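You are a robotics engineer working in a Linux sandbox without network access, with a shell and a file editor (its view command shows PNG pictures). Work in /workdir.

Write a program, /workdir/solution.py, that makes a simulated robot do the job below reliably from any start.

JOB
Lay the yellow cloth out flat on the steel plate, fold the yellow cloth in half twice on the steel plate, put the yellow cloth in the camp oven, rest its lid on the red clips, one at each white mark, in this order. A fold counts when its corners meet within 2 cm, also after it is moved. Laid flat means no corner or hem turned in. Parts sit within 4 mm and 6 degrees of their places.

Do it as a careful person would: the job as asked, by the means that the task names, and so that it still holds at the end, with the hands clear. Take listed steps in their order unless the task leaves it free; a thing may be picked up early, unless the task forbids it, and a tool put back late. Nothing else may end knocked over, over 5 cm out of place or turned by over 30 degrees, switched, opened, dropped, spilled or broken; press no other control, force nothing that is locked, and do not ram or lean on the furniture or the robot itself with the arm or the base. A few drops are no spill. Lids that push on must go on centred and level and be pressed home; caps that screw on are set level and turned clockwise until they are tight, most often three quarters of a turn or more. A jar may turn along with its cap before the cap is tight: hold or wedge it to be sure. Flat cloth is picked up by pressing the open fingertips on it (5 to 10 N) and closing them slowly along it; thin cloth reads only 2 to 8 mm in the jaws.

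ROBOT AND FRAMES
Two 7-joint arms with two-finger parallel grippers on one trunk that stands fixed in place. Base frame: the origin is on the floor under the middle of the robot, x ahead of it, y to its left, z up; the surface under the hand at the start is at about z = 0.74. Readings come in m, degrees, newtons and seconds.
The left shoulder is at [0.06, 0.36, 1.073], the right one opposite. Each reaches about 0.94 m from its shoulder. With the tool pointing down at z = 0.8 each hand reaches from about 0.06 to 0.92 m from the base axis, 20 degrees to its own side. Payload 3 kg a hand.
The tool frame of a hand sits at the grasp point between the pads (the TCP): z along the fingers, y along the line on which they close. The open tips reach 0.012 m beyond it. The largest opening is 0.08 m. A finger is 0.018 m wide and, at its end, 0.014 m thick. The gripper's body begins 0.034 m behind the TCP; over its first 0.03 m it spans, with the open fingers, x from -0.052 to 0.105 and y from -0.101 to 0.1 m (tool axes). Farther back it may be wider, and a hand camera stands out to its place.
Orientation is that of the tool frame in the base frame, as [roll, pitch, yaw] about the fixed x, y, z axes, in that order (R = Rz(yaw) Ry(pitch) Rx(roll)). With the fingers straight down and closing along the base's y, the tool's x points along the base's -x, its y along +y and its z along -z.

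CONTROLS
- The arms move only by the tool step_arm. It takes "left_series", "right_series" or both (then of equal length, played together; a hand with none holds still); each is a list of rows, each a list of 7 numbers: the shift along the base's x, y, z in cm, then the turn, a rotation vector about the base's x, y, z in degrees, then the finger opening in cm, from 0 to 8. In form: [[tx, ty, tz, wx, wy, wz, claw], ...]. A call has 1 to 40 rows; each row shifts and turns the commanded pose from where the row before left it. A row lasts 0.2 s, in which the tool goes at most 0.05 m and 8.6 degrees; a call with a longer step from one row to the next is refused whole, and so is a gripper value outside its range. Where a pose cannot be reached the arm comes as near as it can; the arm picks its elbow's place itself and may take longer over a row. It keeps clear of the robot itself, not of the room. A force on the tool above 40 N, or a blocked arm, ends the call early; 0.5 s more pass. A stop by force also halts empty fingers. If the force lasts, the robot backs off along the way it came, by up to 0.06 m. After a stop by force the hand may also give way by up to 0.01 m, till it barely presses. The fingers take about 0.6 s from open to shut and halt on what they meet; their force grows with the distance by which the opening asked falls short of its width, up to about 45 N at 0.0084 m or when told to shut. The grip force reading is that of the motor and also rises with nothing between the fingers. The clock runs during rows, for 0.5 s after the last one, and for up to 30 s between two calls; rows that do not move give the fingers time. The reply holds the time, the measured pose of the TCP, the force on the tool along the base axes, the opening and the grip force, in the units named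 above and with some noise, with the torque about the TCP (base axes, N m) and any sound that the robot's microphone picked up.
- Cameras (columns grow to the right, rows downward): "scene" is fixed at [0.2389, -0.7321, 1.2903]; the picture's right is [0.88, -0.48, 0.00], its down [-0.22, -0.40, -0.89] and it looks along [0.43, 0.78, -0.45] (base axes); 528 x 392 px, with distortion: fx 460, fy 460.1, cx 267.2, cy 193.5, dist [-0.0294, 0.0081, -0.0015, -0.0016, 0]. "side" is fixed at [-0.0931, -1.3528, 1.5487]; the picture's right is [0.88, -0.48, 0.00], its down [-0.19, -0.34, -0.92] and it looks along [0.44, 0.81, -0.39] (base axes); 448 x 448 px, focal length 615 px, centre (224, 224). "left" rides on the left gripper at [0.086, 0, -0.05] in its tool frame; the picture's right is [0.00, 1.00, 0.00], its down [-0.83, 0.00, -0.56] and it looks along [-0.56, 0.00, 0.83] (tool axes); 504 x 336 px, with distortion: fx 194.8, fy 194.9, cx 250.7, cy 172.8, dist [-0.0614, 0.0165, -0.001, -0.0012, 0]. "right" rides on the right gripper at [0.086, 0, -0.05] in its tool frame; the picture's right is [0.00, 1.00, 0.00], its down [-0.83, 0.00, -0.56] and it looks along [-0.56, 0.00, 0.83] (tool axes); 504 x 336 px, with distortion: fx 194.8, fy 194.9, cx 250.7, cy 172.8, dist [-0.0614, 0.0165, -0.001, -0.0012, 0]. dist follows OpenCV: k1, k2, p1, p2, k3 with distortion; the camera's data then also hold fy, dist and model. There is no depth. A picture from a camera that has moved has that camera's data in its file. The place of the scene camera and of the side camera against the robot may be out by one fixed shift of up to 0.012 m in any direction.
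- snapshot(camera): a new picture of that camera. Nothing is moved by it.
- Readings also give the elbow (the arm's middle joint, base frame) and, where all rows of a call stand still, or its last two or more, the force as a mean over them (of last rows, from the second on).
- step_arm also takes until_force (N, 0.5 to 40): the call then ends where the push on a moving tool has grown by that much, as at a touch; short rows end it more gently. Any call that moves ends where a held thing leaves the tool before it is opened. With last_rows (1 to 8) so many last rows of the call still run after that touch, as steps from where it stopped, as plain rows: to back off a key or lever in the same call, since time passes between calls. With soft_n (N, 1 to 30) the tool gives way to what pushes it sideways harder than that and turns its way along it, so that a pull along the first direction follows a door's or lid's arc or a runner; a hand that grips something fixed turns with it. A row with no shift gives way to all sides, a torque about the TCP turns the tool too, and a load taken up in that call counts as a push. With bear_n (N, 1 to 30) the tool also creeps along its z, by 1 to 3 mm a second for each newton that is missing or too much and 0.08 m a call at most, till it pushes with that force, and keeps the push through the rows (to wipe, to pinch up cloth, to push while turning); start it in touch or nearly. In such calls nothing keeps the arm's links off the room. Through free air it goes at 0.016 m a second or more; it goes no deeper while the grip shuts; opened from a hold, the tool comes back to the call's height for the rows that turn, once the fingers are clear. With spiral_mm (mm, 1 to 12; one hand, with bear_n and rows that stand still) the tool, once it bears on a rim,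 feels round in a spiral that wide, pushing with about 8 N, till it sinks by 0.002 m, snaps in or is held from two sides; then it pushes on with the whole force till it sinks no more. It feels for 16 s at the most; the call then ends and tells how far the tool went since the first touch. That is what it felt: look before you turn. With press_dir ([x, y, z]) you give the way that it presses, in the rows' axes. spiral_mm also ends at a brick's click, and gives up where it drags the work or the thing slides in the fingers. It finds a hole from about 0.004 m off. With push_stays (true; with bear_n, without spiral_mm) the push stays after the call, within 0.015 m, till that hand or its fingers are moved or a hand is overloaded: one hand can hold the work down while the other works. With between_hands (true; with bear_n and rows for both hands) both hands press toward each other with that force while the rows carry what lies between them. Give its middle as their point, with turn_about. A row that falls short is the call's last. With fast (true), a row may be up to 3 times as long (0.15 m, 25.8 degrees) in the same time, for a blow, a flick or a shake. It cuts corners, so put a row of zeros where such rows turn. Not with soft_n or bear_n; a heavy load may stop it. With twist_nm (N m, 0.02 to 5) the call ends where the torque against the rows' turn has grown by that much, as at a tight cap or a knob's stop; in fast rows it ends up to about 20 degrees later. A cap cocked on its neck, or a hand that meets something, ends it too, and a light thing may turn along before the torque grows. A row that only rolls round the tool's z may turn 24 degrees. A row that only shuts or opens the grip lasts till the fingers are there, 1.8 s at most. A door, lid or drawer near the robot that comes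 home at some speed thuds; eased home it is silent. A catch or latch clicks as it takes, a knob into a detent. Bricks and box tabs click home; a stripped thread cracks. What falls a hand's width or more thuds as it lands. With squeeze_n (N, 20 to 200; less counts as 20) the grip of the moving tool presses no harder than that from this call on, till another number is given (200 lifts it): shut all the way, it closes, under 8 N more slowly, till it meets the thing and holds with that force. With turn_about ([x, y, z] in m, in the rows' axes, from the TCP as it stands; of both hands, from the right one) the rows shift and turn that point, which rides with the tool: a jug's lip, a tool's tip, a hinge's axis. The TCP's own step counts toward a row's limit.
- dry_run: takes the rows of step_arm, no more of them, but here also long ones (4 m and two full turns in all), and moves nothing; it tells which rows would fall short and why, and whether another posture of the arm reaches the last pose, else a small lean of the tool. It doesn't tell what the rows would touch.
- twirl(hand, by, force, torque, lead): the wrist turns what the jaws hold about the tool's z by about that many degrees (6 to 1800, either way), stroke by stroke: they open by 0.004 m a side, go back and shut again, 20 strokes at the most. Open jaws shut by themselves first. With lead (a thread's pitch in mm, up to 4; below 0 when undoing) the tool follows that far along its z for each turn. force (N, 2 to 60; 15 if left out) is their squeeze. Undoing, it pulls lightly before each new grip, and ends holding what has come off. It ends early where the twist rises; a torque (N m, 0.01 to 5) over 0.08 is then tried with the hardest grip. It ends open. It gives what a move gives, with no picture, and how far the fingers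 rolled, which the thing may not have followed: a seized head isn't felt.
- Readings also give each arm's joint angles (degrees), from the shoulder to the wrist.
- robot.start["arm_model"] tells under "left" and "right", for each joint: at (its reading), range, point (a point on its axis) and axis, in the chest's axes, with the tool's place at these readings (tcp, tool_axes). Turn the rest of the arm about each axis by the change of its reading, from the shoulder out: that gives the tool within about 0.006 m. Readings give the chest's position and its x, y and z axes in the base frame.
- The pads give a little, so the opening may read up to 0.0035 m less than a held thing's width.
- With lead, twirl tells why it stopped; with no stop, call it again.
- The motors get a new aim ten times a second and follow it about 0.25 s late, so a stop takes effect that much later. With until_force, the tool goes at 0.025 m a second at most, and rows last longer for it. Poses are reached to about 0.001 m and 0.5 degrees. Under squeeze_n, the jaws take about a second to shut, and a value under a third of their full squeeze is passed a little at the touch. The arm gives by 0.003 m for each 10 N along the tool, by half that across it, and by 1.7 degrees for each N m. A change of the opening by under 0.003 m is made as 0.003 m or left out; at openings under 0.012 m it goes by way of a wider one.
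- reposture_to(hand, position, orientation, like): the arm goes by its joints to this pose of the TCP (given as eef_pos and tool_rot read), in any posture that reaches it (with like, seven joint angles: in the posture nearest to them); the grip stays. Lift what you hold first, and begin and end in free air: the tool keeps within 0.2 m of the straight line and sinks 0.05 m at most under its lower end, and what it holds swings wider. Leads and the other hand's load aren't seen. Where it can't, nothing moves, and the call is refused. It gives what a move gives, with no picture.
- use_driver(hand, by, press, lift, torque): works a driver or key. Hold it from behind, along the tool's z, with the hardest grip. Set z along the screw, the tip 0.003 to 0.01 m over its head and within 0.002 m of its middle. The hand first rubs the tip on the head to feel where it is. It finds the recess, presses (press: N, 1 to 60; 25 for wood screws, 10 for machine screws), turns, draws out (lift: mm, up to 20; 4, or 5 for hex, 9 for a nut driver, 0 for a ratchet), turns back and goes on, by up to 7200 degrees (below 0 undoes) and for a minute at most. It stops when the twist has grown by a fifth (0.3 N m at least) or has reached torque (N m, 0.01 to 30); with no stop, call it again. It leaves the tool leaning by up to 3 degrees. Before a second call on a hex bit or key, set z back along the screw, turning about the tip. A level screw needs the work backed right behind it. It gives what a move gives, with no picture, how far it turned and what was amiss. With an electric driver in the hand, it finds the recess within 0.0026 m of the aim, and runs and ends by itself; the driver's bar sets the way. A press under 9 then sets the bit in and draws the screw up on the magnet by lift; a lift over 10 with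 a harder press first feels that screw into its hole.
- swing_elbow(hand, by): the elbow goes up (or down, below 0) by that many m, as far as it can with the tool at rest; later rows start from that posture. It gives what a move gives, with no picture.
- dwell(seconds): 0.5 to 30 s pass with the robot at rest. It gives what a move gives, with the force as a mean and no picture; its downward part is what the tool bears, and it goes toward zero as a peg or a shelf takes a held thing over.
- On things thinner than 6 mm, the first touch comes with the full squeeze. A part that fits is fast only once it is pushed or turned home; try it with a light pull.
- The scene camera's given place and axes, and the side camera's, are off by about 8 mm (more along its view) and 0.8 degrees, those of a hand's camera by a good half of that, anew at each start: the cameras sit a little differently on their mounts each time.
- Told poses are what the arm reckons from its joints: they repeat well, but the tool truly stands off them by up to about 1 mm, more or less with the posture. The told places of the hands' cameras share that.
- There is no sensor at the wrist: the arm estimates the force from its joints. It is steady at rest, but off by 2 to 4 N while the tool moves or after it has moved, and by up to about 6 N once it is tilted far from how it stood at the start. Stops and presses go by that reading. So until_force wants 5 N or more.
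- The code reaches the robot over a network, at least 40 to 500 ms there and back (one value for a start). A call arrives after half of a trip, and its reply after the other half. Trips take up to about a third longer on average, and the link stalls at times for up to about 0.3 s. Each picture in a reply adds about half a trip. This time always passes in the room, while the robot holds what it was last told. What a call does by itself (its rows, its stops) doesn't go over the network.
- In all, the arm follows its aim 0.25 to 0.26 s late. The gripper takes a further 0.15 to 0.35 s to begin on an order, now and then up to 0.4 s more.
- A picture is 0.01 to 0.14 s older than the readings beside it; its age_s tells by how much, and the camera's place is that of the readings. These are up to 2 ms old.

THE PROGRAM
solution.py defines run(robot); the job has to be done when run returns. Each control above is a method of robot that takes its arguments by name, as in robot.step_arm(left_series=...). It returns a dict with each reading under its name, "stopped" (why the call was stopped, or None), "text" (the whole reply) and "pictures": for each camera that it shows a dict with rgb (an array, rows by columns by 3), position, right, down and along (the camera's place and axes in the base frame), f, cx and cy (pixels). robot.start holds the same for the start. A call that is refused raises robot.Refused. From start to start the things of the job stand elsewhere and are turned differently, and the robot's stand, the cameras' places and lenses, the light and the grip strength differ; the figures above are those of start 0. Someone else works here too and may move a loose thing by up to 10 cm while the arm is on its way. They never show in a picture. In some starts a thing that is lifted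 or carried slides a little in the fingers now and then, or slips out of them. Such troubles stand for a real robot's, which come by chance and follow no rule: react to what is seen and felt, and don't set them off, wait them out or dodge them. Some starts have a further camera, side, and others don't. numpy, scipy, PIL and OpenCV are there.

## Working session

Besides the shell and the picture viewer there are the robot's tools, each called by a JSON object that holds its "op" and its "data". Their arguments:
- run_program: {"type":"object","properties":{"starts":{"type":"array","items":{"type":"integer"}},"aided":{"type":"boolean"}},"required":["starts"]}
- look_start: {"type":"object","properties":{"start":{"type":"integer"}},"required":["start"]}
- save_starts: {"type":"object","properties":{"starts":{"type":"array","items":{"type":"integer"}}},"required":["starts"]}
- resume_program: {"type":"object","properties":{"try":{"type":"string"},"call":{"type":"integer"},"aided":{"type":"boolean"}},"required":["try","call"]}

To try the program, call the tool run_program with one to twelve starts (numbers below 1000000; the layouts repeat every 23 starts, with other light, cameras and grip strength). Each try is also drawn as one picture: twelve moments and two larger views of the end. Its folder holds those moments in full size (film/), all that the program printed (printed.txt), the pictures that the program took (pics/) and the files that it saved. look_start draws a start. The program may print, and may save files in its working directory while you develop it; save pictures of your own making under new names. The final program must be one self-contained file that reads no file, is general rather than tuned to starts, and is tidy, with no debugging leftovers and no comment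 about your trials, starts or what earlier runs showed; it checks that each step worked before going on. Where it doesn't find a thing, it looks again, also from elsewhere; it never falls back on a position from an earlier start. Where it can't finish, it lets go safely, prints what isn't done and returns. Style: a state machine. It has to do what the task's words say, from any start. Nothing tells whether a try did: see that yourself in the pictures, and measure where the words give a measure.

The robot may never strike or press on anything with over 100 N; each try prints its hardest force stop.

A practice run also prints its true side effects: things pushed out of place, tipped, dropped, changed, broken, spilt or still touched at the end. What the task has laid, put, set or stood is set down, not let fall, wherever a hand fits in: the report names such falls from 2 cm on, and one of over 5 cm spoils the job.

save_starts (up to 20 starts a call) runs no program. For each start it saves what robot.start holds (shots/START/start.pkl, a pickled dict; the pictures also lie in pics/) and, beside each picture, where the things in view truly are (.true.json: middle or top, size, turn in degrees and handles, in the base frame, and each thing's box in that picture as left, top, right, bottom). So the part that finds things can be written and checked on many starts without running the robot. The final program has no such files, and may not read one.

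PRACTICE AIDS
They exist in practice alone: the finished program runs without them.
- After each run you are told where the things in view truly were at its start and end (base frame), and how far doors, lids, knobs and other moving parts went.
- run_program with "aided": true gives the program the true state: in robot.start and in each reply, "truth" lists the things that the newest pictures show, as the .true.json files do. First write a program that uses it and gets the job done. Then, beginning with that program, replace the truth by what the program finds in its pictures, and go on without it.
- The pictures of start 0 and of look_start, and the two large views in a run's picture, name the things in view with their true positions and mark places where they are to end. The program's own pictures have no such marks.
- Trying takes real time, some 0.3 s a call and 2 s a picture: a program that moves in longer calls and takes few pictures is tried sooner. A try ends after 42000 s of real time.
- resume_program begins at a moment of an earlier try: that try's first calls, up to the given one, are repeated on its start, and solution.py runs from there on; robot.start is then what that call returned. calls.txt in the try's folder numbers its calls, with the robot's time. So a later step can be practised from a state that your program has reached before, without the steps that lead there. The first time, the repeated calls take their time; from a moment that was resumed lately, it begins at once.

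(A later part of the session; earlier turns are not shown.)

```bash
cd /workdir/dev; ls; grep -H OUT ../runs/097_start*/log.txt | sed 's/.*_start//; s/\/log.txt:OUT//; s/E([^)]*)/E/g' | cut -c1-900
```

```text
arch.py
base0.py
base1.py
cam0.py
ctx.sh
ed.py
errs.sh
exp1.py
exp10.py
exp11.py
exp12.py
exp13.py
exp14.py
exp15.py
exp16.py
exp17.py
exp18.py
exp19.py
exp2.py
exp20.py
exp21.py
exp22.py
exp23.py
exp24.py
exp25.py
exp26.py
exp27.py
exp28.py
exp29.py
exp3.py
exp30.py
exp31.py
exp32.py
exp33.py
exp34.py
exp35.py
exp36.py
exp37.py
exp4.py
exp5.py
exp6.py
exp7.py
exp8.py
exp9.py
folds.py
hp.py
hq.py
ik.py
lib.py
m023.pkl
mk.sh
mont.py
moved.py
pics3.py
queue.txt
seq.py
shows.py
side.py
src
src_old1
src_old2
src_old3
strip.py
t_cal.py
tail0.py
top.py
undefined.py
zoom.py
11 0.32 0.63 s-48 0.62 d148 0.94 s12 0.95 o193 1.04 sm 1.06 E a1 F1[6 6]2.1/2.6 b2 F2[38]3.1/6.5 0.28 0.33 0.49 s-70 0.51 0.42 0.47 s-48 0.47 d109 0.76 o190 1.04 sm 1.04 E a0 F1[7 18]2.1/1.8 b0 F2[33]5.2/4.9 0.54 s-103 0.53 o157 0.51 unfold 0.36 !hang 0.36 0.49 s80 0.49 !hang 0.51 !spread 0.49 0.52 s-105 0.52 0.55 s89 0.56 s0 0.56 !spread
12 0.32 0.62 s12 0.62 d105 0.77 o155 0.87 sm 0.87 s-104 0.86 d192 0.95 s18 0.95 o195 1.07 sm 1.06 E a0 F1[6 7]2.0/2.0 b0 F2[27]4.4/3.6 0.56 !hang 0.56 0.59 0.38 0.54 s30 0.55 d83 0.87 s-6 0.86 o195 1.04 sm 1.04 E a1 F1[9 15]2.4/2.8 b1 F2[32]4.8/5.6 0.48 !hang 0.48 0.52 s83 0.54 o197 0.52 unfold !unfold 0.19 0.31 0.48 s100 0.51 o203
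13 0.32 0.62 d93 0.87 o194 1.07 sm 1.07 E a1 F1[4 5]2.3/2.3 b0 F2[12]2.9/4.6 0.49 s-48 0.48 d96 0.79 o195 1.05 sm 1.04 s75 0.99 s105 0.88 s-30 0.94 s0 0.96 d192 0.92 s0 0.91 o195 1.03 sm 1.06 E 1.03 sm 1.06 E a0 F1[6 7]2.0/2.0 b1 F2[12]3.2/6.1 0.47 !hang 0.48 0.61 s-18 0.61 d94 0.51 unfold 0.44 !hang 0.25 0.55 o194 0.99 sm 1.03 E
14/log.txt:    i=(self.k//2+self.n2)%len(V2); self.n2+=1; VAR.update(V2[i]); log('FOLD2',i,V2[i]); OUT.append('b%d'%i); return Job.fold_again(self)
14 0.33 0.65 d112 0.82 s0 0.81 o194 0.83 s-102 0.85 s12 0.84 o199 1.07 sm 1.06 E 1.07 E a0 F1[4 6]2.3/1.9 b1 F2[16]6.0/5.7 0.43 0.41 !hang 0.40 0.40 !hang 0.40 0.34 0.60 s101 0.61 s0 0.61 o184 1.05 sm 1.05 E 1.05 E a1 F1[4 14]2.5/2.7 b2 !fold_again F2[65]1.9/3.5 0.38 s86 0.38 d127 0.84 s6 0.85 o194 1.03 sm
15 0.33 0.64 s-42 0.63 d118 0.77 o194 0.73 s78 0.73 o164 0.92 sm 0.92 s75 0.79 s105 0.78 s6 0.80 d164 0.85 s6 0.84 o194 0.92 sm 0.93 s-103 0.78 s-12 0.78 s-12 0.76 d190 0.92 s18 0.92 o200 1.05 sm 1.04 E 1.04 E a1 F1[22 26]2.3/2.7 s78 0.53 d86 0.51 unfold 0.38 0.42 0.46 0.43 s79 0.44 s6 0.51 !spread 0.19 0.31 0.53 s73 0.53 s-6 0.54 o203 0.98 sm 1.03 s-105
16 0.33 0.74 s-18 0.76 s-12 0.78 o200 1.00 sm 1.06 E a0 F1[4 10]2.0/2.0 b2 F2[24]3.9/3.9 s77 0.30 0.32 0.32 s18 0.32 d98 0.36 unfold 0.37 0.38 s94 0.41 d109 0.71 s-100 0.65 o169 0.98 sm 1.03 E 1.05 E a1 F1[20 22]10.5/3.9 b0 F2[35]4.3/3.9 0.44 0.39 0.60 s68 0.68 s-18 0.67 s0 0.71 o189
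17 0.33 0.61 !spread 0.30 0.51 s-42 0.49 d112 0.81 o190 1.06 sm 1.06 E a1 F1[12 31]2.2/2.2 sq F1[12 31]2.2/2.2 b2 F2[92]2.9/9.4 s168 0.32 !hang 0.32 !hang 0.32 0.46 !hang 0.46 0.54 s-102 0.55 o214 1.05 sm 1.05 E 1.06 sm 1.05 E a0 F1[5 11]2.2/2.2 b0 F2[18]6.1/6.5 0.29 s69 0.29 0.60 s-30 0.59 d121 0.89 s6 0.87 o190 1.00 sm 1.04 E a1 F1[8 19]2.9/4.3 b1 F2[36]6.8/4.0
18 0.33 0.64 d97 0.73 o195 1.03 sm 1.04 E 1.05 E a0 F1[9 10]1.9/1.9 b0 F2[20]3.1/5.3 0.33 s-96 0.33 !hang 0.33 0.63 s-66 0.59 !spread 0.58 s0 0.61 !spread 0.58 s-6 0.62 o200 0.43 unfold 0.28 0.57 s12 0.58 d152 0.77 s71 0.76 o157 0.98 sm 1.04 E 1.04 E a1 F1[9 21]3.4/4.3 b1 F2[36]6.2/3.7 !hang !inspect !inspect !inspect !inspect !inspect !inspect !inspect !inspect !inspect !inspect !inspect
19 0.33 0.61 d82 0.74 o194 1.05 sm 1.05 s-105 1.04 sm 1.05 sm 1.05 E 1.06 E 1.07 E a1 F1[4 4]3.2/2.4 b0 F2[26]6.2/5.0 0.41 0.53 s-65 0.52 s-12 0.51 d106 0.72 s80 0.74 s6 0.75 s12 0.76 o190 1.07 sm 1.06 E 1.06 E a0 F1[8 21]2.2/2.1 b1 F2[30]3.2/7.5 0.57 s-122 0.49 s12 0.51 s-30 0.52 o191 0.99 sm 1.02 E 1.02 E a1 F1[9 14]2.9/5.0 b2 F2[34]5.0/12.3
20 0.32 0.63 s-36 0.64 d113 0.76 o163 0.81 s71 0.81 o194 1.05 sm 1.06 E 1.06 E 1.06 sm 1.06 E d199 0.97 o196 1.06 sm 1.06 E 1.06 E 1.06 E a0 F1[6 9]2.2/2.2 b1 F2[18]3.2/5.8 0.48 0.45 s74 0.45 0.46 0.42 !hang 0.42 !hang 0.42 0.37 0.52 0.65 o170 0.82 s81 0.79 o193 1.02 sm 1.04 E a1 F1[4 7]2.2/2.2 b2 F2[12]3.2/5.4
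21 0.32 0.61 s12 0.62 s12 0.62 d82 0.70 o193 1.03 sm 1.04 sm 1.04 E a1 F1[8 9]2.7/2.3 b1 F2[24]4.3/5.5 0.49 s-12 0.49 o196 1.02 sm 1.04 E a0 F1[3 10]2.3/2.0 b2 F2[24]6.6/4.3 0.36 s18 0.36 d100 0.34 unfold 0.30 0.39 0.50 s-36 0.50 d125 0.80 s85 0.74 s0 0.74 o159 0.88 sm 0.90 s-105 0.81 d196 0.89 o192 1.02 sm
22 0.32 0.59 d113 0.81 s0 0.81 !spread 0.78 s-100 0.76 o192 0.94 sm 0.95 s74 0.93 s24 0.89 d198 0.94 s6 0.93 o194 1.02 sm 1.03 E a0 F1[2 4]2.2/2.5 b2 F2[13]3.6/4.5 0.33 0.61 0.50 s68 0.51 s-48 0.52 s18 0.52 s-30 0.52 0.49 s78 0.49 0.40 s0 0.40 d99 0.38 unfold 0.28 0.36 0.40 !hang 0.40 0.47 0.36 !hang 0.36 0.33
```

```bash
cd /workdir/dev; wc -l src/*; cat src/80_job.py
```

```text
  104 src/10_base.py
  119 src/20_view.py
  108 src/30_plate.py
  231 src/40_cloth.py
  165 src/50_oven.py
  168 src/60_arms.py
  333 src/70_laundry.py
  196 src/75_fitter.py
  435 src/80_job.py
 1859 total
# ---------------------------------------------------------------- the job

# Poses (x, y, z, yaw, lean) from which each hand looks over the table, with its camera turned to several sides
SURVEY = {'left': [(0.66, 0.40, 1.00, 0, -10), (0.70, 0.12, 0.96, 0, -20), (0.72, 0.10, 0.92, -90, 0), (0.74, 0.24, 0.97, -179, -20)],
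          'right': [(0.66, -0.22, 1.00, 0, -10), (0.68, 0.03, 0.96, 0, -10), (0.70, 0.05, 0.92, 90, 0), (0.66, -0.02, 0.97, 179, -25)]}
# Places (u, v) beside the plate over which a hand searches its own half of the table
VANTAGES = ((0.08, 0.35), (-0.05, 0.47), (0.12, 0.15), (-0.08, 0.2), (0.0, 0.0))
HANDY = 0.755                   # the oven's distance from the right shoulder at which all of its rim is in easy reach
FLAT_HOME = (-0.012, 0.03)      # the flat cloth's place on the plate
IRON_HOME = (-0.052, 0.055)     # and where the left hand reaches all of its corners
TURNTABLE = (-0.04, 0.045)      # and where it can be turned right round
STEPS = ('lay the cloth out flat', 'fold it once', 'fold it again', 'put it in the oven', 'set the clips', 'rest the lid on them')
# How often a state may be entered, if not the usual number of times
USUAL_LIMIT = 10
LIMITS = dict(survey=3, find_things=6, inspect=90, spread=50, smooth=30, hang=15, check_corners=20, iron=15,
              offer=20, check_clips=30, take_clip=12, set_clip=14)
MOST_KNOCKS = 6                 # unforeseen stops by force after which the job is given up


class Job:
    """The state machine. Each state is a method that does one thing and returns the next state."""

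    def __init__(self, robot):
        self.arms = Arms(robot)
        self.plate = self.laundry = self.fitter = self.views = None
        self.done = 0               # how many of the STEPS
        self.visits = Counter()
        self.cloth = self.box = self.cloth_place = self.stack_v = None
        self.last_lay = None        # how the cloth came to lie: 'drawn', 'out', 'smoothed', 'curled' or 'folded'
        self.misses = self.slides = self.draws = 0
        self.raised, self.ironed = [], Counter()
        self.oven = self.oven_start = self.rail = self.lid_place = None
        self.grip = self.mark = None

    def run(self):
        state = self.survey
        while state and self.visits[state.__name__] < LIMITS.get(state.__name__, USUAL_LIMIT) and self.arms.knocks < MOST_KNOCKS:
            self.visits[state.__name__] += 1
            try:
                TAG[0] = state.__name__
                state = state()
            except Trouble as trouble:
                LOGFAIL(state)
                print(f'{state.__name__}: {trouble}')
                state = self.recovery(state)
        self.finish()

    def recovery(self, state):
        """The state from which to go on after trouble in this one."""
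        if self.laundry is None:
            return self.survey
        if state == self.find_things:
            return state
        if self.done < 4:
            self.laundry.put_down()
            return self.offer if state == self.stow and self.visits['stow'] % 3 else self.inspect
        if self.done < 5:
            return self.check_clips
        return self.rescue_lid

    def finish(self):
        if self.laundry:
            with suppress(Trouble):
                if self.done < 4:
                    self.laundry.put_down()
                self.arms.rise(HANDS, self.plate.z + 0.19)
                self.arms.move({hand: self.laundry.aside(hand) for hand in HANDS})
        print('Not done: ' + ', '.join(STEPS[self.done:]) if self.done < len(STEPS) else 'The job is done.')

    # ---- finding things

    def tour(self):
        """Views of the table from both hands."""
        arms, views = self.arms, {hand: [] for hand in HANDS}
        arms.rise(HANDS, SURFACE_Z + 0.15)
        park = {hand: Pose(np.array([0.55, 0.05 + 0.3 * SIDE[hand], 1.0]), tool(0), 8) for hand in HANDS}
        (arms.travel if self.plate else arms.move)(park)
        for hand in HANDS[::-1]:
            for x, y, z, yaw, lean in SURVEY[hand]:
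                arms.move({hand: Pose((x, y, z), tool(yaw, lean))}, {hand: Pose()})
                views[hand].append(arms.look(hand))
            arms.move({hand: park[hand]})
        return views

    def search(self, see, hands, last):
        """What see(hand, place) finds at its last known place, or else from one vantage after another."""
        tries = [] if last is None else [(min(hands, key=lambda hand: length(last - SHOULDER[hand])), last)]
        for hand, place in tries + [(hand, self.plate.point(u, v * SIDE[hand])) for hand in hands for u, v in VANTAGES]:
            other = HANDS[hand == 'left']
            if length(self.arms.tcp(other) - self.laundry.aside(other).place) > 0.03:
                self.arms.rise((other,), self.plate.z + 0.19)
                self.arms.move({other: self.laundry.aside(other)})
            with suppress(Trouble):
                return see(hand, place)
        raise Trouble('it is not to be found')

    def see_oven(self, back=0.055):
        last = self.oven
        self.oven, view = self.search(lambda _, place: self.fitter.see_oven(place, last and last.yaw, back), ('right',), last and last.centre)
        return view

    def spot_cloth(self, views):
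        sights = []
        for view in views['left'] + views['right']:
            with suppress(Trouble):
                sights.append(Cloth(view, self.plate.point(0.08, 0), 0.62, self.plate))
        if not sights:
            raise Trouble('the cloth is not on the table')
        self.cloth_place = max(sights, key=lambda cloth: (cloth.whole, cloth.area)).centre

    def spot_rail(self, views):
        """Where the clips stand on their rail."""
        z = self.plate.z + RAIL_TOP + CLIP_BACK
        clips = max((find_clips(view, self.plate.centre, 0.6, z) for view in views['right']), key=len)
        clips = [clip for clip in clips if not self.oven or length(clip.place - self.oven.centre) > RIM + 0.03]
        if not clips:
            raise Trouble('no clip is in sight')
        self.rail = np.median([clip.place for clip in clips], 0)
        return clips

    def survey(self):
        views = self.tour()
        self.arms.mounts, plate = calibrate(views, find_plate(views['left'] + views['right']))
        plate.brink = find_brink(views['left'] + views['right'], plate)
        self.plate, self.views = plate, views
        self.laundry, self.fitter = Laundry(self.arms, plate), Fitter(self.arms, plate)
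        return self.find_things

    def find_things(self):
        views, self.views = self.views or self.tour(), None
        self.spot_cloth(views)
        self.see_oven()
        self.laundry.obstacles = [(self.oven.centre, RIM + 0.025)] + [(clip.place, 0.035) for clip in self.spot_rail(views)]
        return self.inspect

    # ---- the cloth

    def inspect(self):
        """Look at the cloth and choose what it needs next."""
        plate, laundry = self.plate, self.laundry
        try:
            self.cloth = laundry.see(self.cloth_place)
            if not self.cloth.whole:
                self.cloth = laundry.see(self.cloth.centre)
        except Unseen:
            return self.find_things
        self.box = box = self.cloth.box()
        on_plate = np.abs(plate.local(self.cloth.centre)).max() < plate.half.min() - 0.02
        self.cloth_place = None if on_plate else self.cloth.centre
        LOGBOX(self)
        if self.done >= 2 and self.cloth.overhangs:
            return self.draw_in
        if self.done >= 2 and box.fits(CLOTH / 2 + 0.003, CLOTH / 2 + 0.003, 0.013, 0.013):
            self.done = 3
            return self.draw_oven if self.oven_start is None else self.offer
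        if self.done in (1, 2) and box.size[0] < box.size[1] and box.fits(CLOTH, CLOTH / 2, 0.017, (0.016, 0.01, 0.01, 0.016)):
            self.done = 2
            home = length(box.centre - plate.point(*STRIP_HOME)) < 0.018 and -2.5 < box.yaw - plate.yaw < 7
            return self.fold_again if home else self.square_strip
        self.done, share = 0, self.cloth.area / CLOTH ** 2
        if not on_plate:
            return self.hang
        if self.last_lay != 'curled' and box.fits(CLOTH, CLOTH, 0.0125, 0.025):
            home = length(box.centre - plate.point(*FLAT_HOME)) < 0.02 and abs(wrap(box.yaw - plate.yaw, 90)) < 5
            return self.check_corners if home else self.smooth
        if self.last_lay == 'out' and share > 0.85:
            return self.smooth
        return self.unfold if self.last_lay in ('drawn', 'out') and share < 0.57 else self.spread

    def hang(self):
        """Draw the cloth out by one point."""
        def fit(grip):
            u = self.plate.local(grip[0])[0]
            return length(grip[0] - SHOULDER['left']) < PLUMB_REACH and u > self.plate.brink + 0.03

        grips = sorted(self.cloth.single_grips(), key=fit, reverse=True)
        self.last_lay, self.slides, self.draws, self.misses = None, 0, 0, self.misses + 1
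        self.laundry.hang_by_one(*grips[(self.misses - 1) % len(grips)])
        self.misses, self.cloth_place = 0, None
        return self.inspect

    def unfold(self):
        """Lift the top layer by its middle, so that a doubled cloth falls open."""
        self.last_lay, self.slides, self.draws = None, 0, 0
        OUT.append('unfold')
        self.laundry.hang_by_one(self.cloth.centre, unit(self.plate.yaw))
        return self.inspect

    def spread(self):
        """Take the best hem with both hands and spread the cloth from it; if need be, first slide that hem toward the robot.

        A flap that runs across the held hem stays as it is, so a whole hem is best; and a
        hem at the side is preferred where the near one has brought no gain.
        """
        laundry, cloth = self.laundry, self.cloth
        stuck = not self.slides and (self.last_lay == 'smoothed' or self.draws >= 2)

        def askew(grips):
            return wrap(self.plate.yaw - 15 - grips.yaw)

        def worth(grips):
            return (grips.worth + 0.12 * grips.whole + 0.085 * (stuck and 50 < abs(askew(grips)) < 130)
                    + 0.03 * laundry.can_take(grips) - (0.0006 if self.slides else 0.00025) * abs(askew(grips)))

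        grips = max((grips for grips in cloth.hem_grips() if self.slides < 4 or laundry.can_take(grips)), key=worth, default=None)
        if grips is None:
            return self.hang
        if not laundry.can_take(grips):
            way = laundry.way_to_take(cloth, grips) if abs(askew(grips)) < 65 else None
            shift, turn = way or (self.plate.point(*TURNTABLE) - cloth.centre, askew(grips))
            self.slides += 1
            OUT.append('s%.0f' % turn)
            laundry.slide(cloth.centre, cloth.centre + shift, turn)
            return self.inspect
        last, self.last_lay, self.slides, self.ironed = self.last_lay, None, 0, Counter()
        spacing = laundry.take_hem(grips)
        if last not in ('smoothed', 'curled') and spacing > (0.125 if last == 'drawn' else 0.155):
            laundry.lay_out(spacing, grips.overhang(spacing))
            self.last_lay, self.draws = 'out', 0
        else:
            laundry.draw_over_edge(spacing, grips.overhang(spacing))
            self.last_lay, self.draws = 'drawn', self.draws + 1
        OUT.append(self.last_lay[0] + '%.0f' % (1000 * spacing))
        return self.inspect

    def smooth(self):
        """Slide the cloth to its place on the plate; going away from the robot, this also turns out what is tucked under."""
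        plate, box = self.plate, self.box
        u = max(FLAT_HOME[0], plate.local(box.centre)[0] + 0.045) if self.last_lay == 'out' else FLAT_HOME[0]
        goal, turn = plate.point(u, FLAT_HOME[1]), wrap(plate.yaw - box.yaw, 90)
        lead = 0.025 * unit(heading(goal - box.centre))
        self.last_lay = 'smoothed'
        OUT.append('sm')
        self.laundry.slide(box.centre + lead, goal + spin(UP, turn)[:2, :2] @ lead, turn)
        return self.inspect

    def check_corners(self):
        """The cloth is flat if no corner stands up or is turned in."""
        heights, gaps = self.laundry.corner_heights(self.box), self.box.corner_gaps
        LOGEARS(self, heights, gaps)
        self.raised = [k for k in range(4) if (heights[k] > 0.009 or gaps[k] > 0.007) and not self.ironed[k]
                       or heights[k] > 0.014 and self.ironed[k] < 2]
        if self.raised:
            return self.iron
        if heights.max() > 0.016 or gaps.max() > 0.0095:
            self.last_lay = 'curled'
            return self.spread
        self.done = 1
        return self.fold_once

    def iron(self):
        box = self.box
        if any(length(box.corner(k) - SHOULDER['left']) > 0.86 for k in self.raised):
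            goal = self.plate.point(*IRON_HOME)
            self.laundry.slide(box.centre, goal, 0)
            box.centre = goal
        for k in self.raised:
            self.ironed[k] += 1
            self.laundry.iron(box.corner(k), box.diagonal(k))
        return self.inspect

    def fold_once(self):
        self.last_lay = 'folded'
        self.laundry.fold_square(self.box)
        return self.inspect

    def square_strip(self):
        """Slide the cloth, folded once, to where both hands get at it."""
        OUT.append('sq')
        self.laundry.slide(self.box.centre, self.plate.point(*STRIP_HOME), self.plate.yaw + 2 - self.box.yaw)
        return self.inspect

    def draw_in(self):
        """Slide the folded cloth away from the table's edge."""
        OUT.append('in')
        self.laundry.slide(self.cloth.centre, self.cloth.centre + 0.05 * unit(self.plate.yaw), 0)
        return self.inspect

    def fold_again(self):
        self.laundry.fold_strip(self.box)
        return self.inspect

    def offer(self):
        """Push the folded cloth back till its open end stands out over the table's edge."""
        plate, depth = self.plate, self.box.size[0]
        overhang = 0.028 + 0.006 * (self.visits['stow'] % 3)
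        cloth = self.cloth or self.laundry.see()
        self.cloth = None
        outline = plate.local(cloth.outline)
        self.stack_v = (outline[:, 1].min() + outline[:, 1].max()) / 2
        crease = np.percentile(outline[:, 0], 88) - BLUR
        if crease < plate.brink - overhang + depth + 0.006:
            return self.stow
        self.laundry.push_back(crease, self.stack_v, plate.brink - overhang + depth)
        return self.offer

    def stow(self):
        self.laundry.take_overhang(self.stack_v - 0.01)
        self.laundry.lay_in(self.oven)
        return self.check_stowed

    def check_stowed(self):
        view = self.see_oven(back=0)
        self.cloth = Cloth(view, self.oven.centre, 0.16, self.plate, self.plate.z + OVEN_FLOOR + 0.003)
        self.box = self.cloth.box()
        LOGBOX(self)
        self.done = 4
        return self.check_clips

    # ---- the oven and the clips

    def draw_oven(self):
        """Draw the oven a little toward the right arm, if the far marks are not in easy reach."""
        self.see_oven()
        oven, arm = self.oven, self.oven.centre - SHOULDER['right']
        turn = np.clip(wrap(heading(arm) + 34 - oven.yaw, 72), -20, 0)
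        shift = np.clip(max(length(arm) - HANDY, 0.1 * np.radians(-turn)), 0, max(0.04, length(arm) - HANDY - 0.02))
        self.oven_start = oven
        if shift > 0.008:
            self.fitter.draw_oven(oven, -shift * unit(heading(arm)), turn)
            self.oven = Oven(oven.centre - shift * unit(heading(arm)), oven.yaw + turn)
            self.see_oven()
        return self.inspect if self.done < 4 else self.check_clips

    def check_clips(self):
        """Look which marks still lack a clip, and choose the farthest."""
        view = self.see_oven()
        oven = self.oven
        seen = find_clips(view, oven.centre, RIM + 0.03, self.plate.z + RIM_TOP + CLIP_BACK)
        bare = [mark for mark in oven.marks if all(length(clip.place - ring(oven.centre, RIM, mark)) > 0.02 for clip in seen)]
        if not bare:
            self.done = 5
            return self.fetch_lid
        self.mark = max(bare, key=lambda mark: unit(mark)[0])
        if self.arms.holds('right'):
            return self.set_clip
        return self.draw_oven if length(oven.centre - SHOULDER['right']) > HANDY + 0.035 else self.take_clip

    def take_clip(self):
        z = self.plate.z + RAIL_TOP

        def see(hand, place):
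            view = self.fitter.look_down(hand, place, z + 0.175, opening=8)
            return self.spot_rail({hand: [view]})

        clips = self.search(see, ('right',), self.rail)
        clip = min(clips, key=lambda clip: clip.place[1])
        toward = wrap(clip.yaw + 90, 180)
        self.grip = self.fitter.take_clip(clip, z, toward)
        return self.check_clips

    def set_clip(self):
        fitter, seat, toward = self.fitter, self.plate.z + RIM_TOP, self.fitter.facing(self.oven, self.mark)
        place = fitter.see_mark(self.oven, self.mark)
        for _ in range(3):
            fitter.set_clip(place, seat, toward, self.grip)
            clip = fitter.see_clip(Clip(place, self.mark + 90, CLIP), seat + CLIP_BACK, toward)
            OUT[-1] += '/%.1f' % (1000 * length(clip.place - place))
            if length(clip.place - place) < 0.003:
                return self.take_clip if self.visits['set_clip'] < 5 else self.check_clips
            self.grip = fitter.take_clip(clip, seat, toward)
        raise Trouble('the clip does not stay at its mark')

    # ---- the lid

    def handover(self):
        """A free place on the plate that both hands reach."""
        def cost(place):
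            crowding = max(0.0, RIM + LID + 0.04 - length(place - self.oven.centre))
            return 10 * crowding + 10 * max(0.0, length(place - SHOULDER['right']) - PLUMB_REACH + 0.01) + length(place - self.plate.centre)

        return min((self.plate.point(u, v) for u, v in product(np.arange(-0.15, 0, 0.01), np.arange(-0.03, 0.12, 0.01))), key=cost)

    def fetch_lid(self):
        """Bring the lid within reach of the right hand."""
        fitter, z = self.fitter, self.plate.z
        lid = self.search(lambda hand, place: fitter.see_lid(hand, place, z), HANDS, self.lid_place)
        self.lid_place, goal = lid.centre, self.handover()
        if length(lid.centre - SHOULDER['right']) < PLUMB_REACH + 0.005:
            return self.rest_lid
        if length(lid.centre - SHOULDER['left']) > PLUMB_REACH + 0.005:
            self.lid_place = next(p for p in np.linspace(lid.centre, goal, 50) if length(p - SHOULDER['left']) < PLUMB_REACH - 0.008)
            fitter.draw_lid(lid, self.lid_place)
            return self.fetch_lid
        self.move_lid('left', lid, Lid(goal, self.plate.yaw + 90, z))
        return self.rest_lid

    def move_lid(self, hand, lid, goal):
        try:
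            self.fitter.take_lid(hand, lid)
            short = self.fitter.carry_lid(hand, goal)
            OUT.append('dz%.0f' % (1000 * short))
            if abs(short) > 0.0045:
                raise Trouble('the lid does not come down on its seat')
        finally:
            self.lid_place = self.arms.tcp(hand)[:2]
        self.fitter.leave_lid(hand)

    def rest_lid(self):
        self.see_oven(back=0)
        lid = self.fitter.see_lid('right', self.lid_place, self.plate.z)
        if length(lid.centre - SHOULDER['right']) > PLUMB_REACH + 0.005:
            return self.fetch_lid
        self.move_lid('right', lid, Lid(self.oven.centre, self.oven.yaw, self.plate.z + LID_SEAT))
        return self.check_lid

    def check_lid(self):
        seat = Lid(self.oven.centre, self.oven.yaw, self.plate.z + LID_SEAT)
        lid = self.fitter.see_lid('right', seat.centre, seat.z)
        LOGLID(self, lid, seat)
        if length(lid.centre - seat.centre) > 0.003 or abs(wrap(lid.yaw - seat.yaw, 180)) > 4:
            self.move_lid('right', lid, seat)
            return self.check_lid
        self.done = 6
        return None

    def rescue_lid(self):
        """After trouble with the lid: set it down on the plate, wherever it is, and check the clips again."""
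        arms, fitter, z = self.arms, self.fitter, self.plate.z
        free = Lid(self.handover(), self.plate.yaw + 90, z)
        for hand in HANDS:
            if arms.holds(hand):
                fitter.carry_lid(hand, free)
                fitter.leave_lid(hand)
                self.lid_place = free.centre
        arms.work(HANDS, [5, 5])
        arms.rise(HANDS, z + 0.19)
        if self.lid_place is not None and length(self.lid_place - self.oven.centre) < RIM / 2:
            self.move_lid('right', fitter.see_lid('right', self.lid_place, z + LID_SEAT + 0.004), free)
        self.done = 4
        return self.check_clips


def run(robot):
    Job(robot).run()
```

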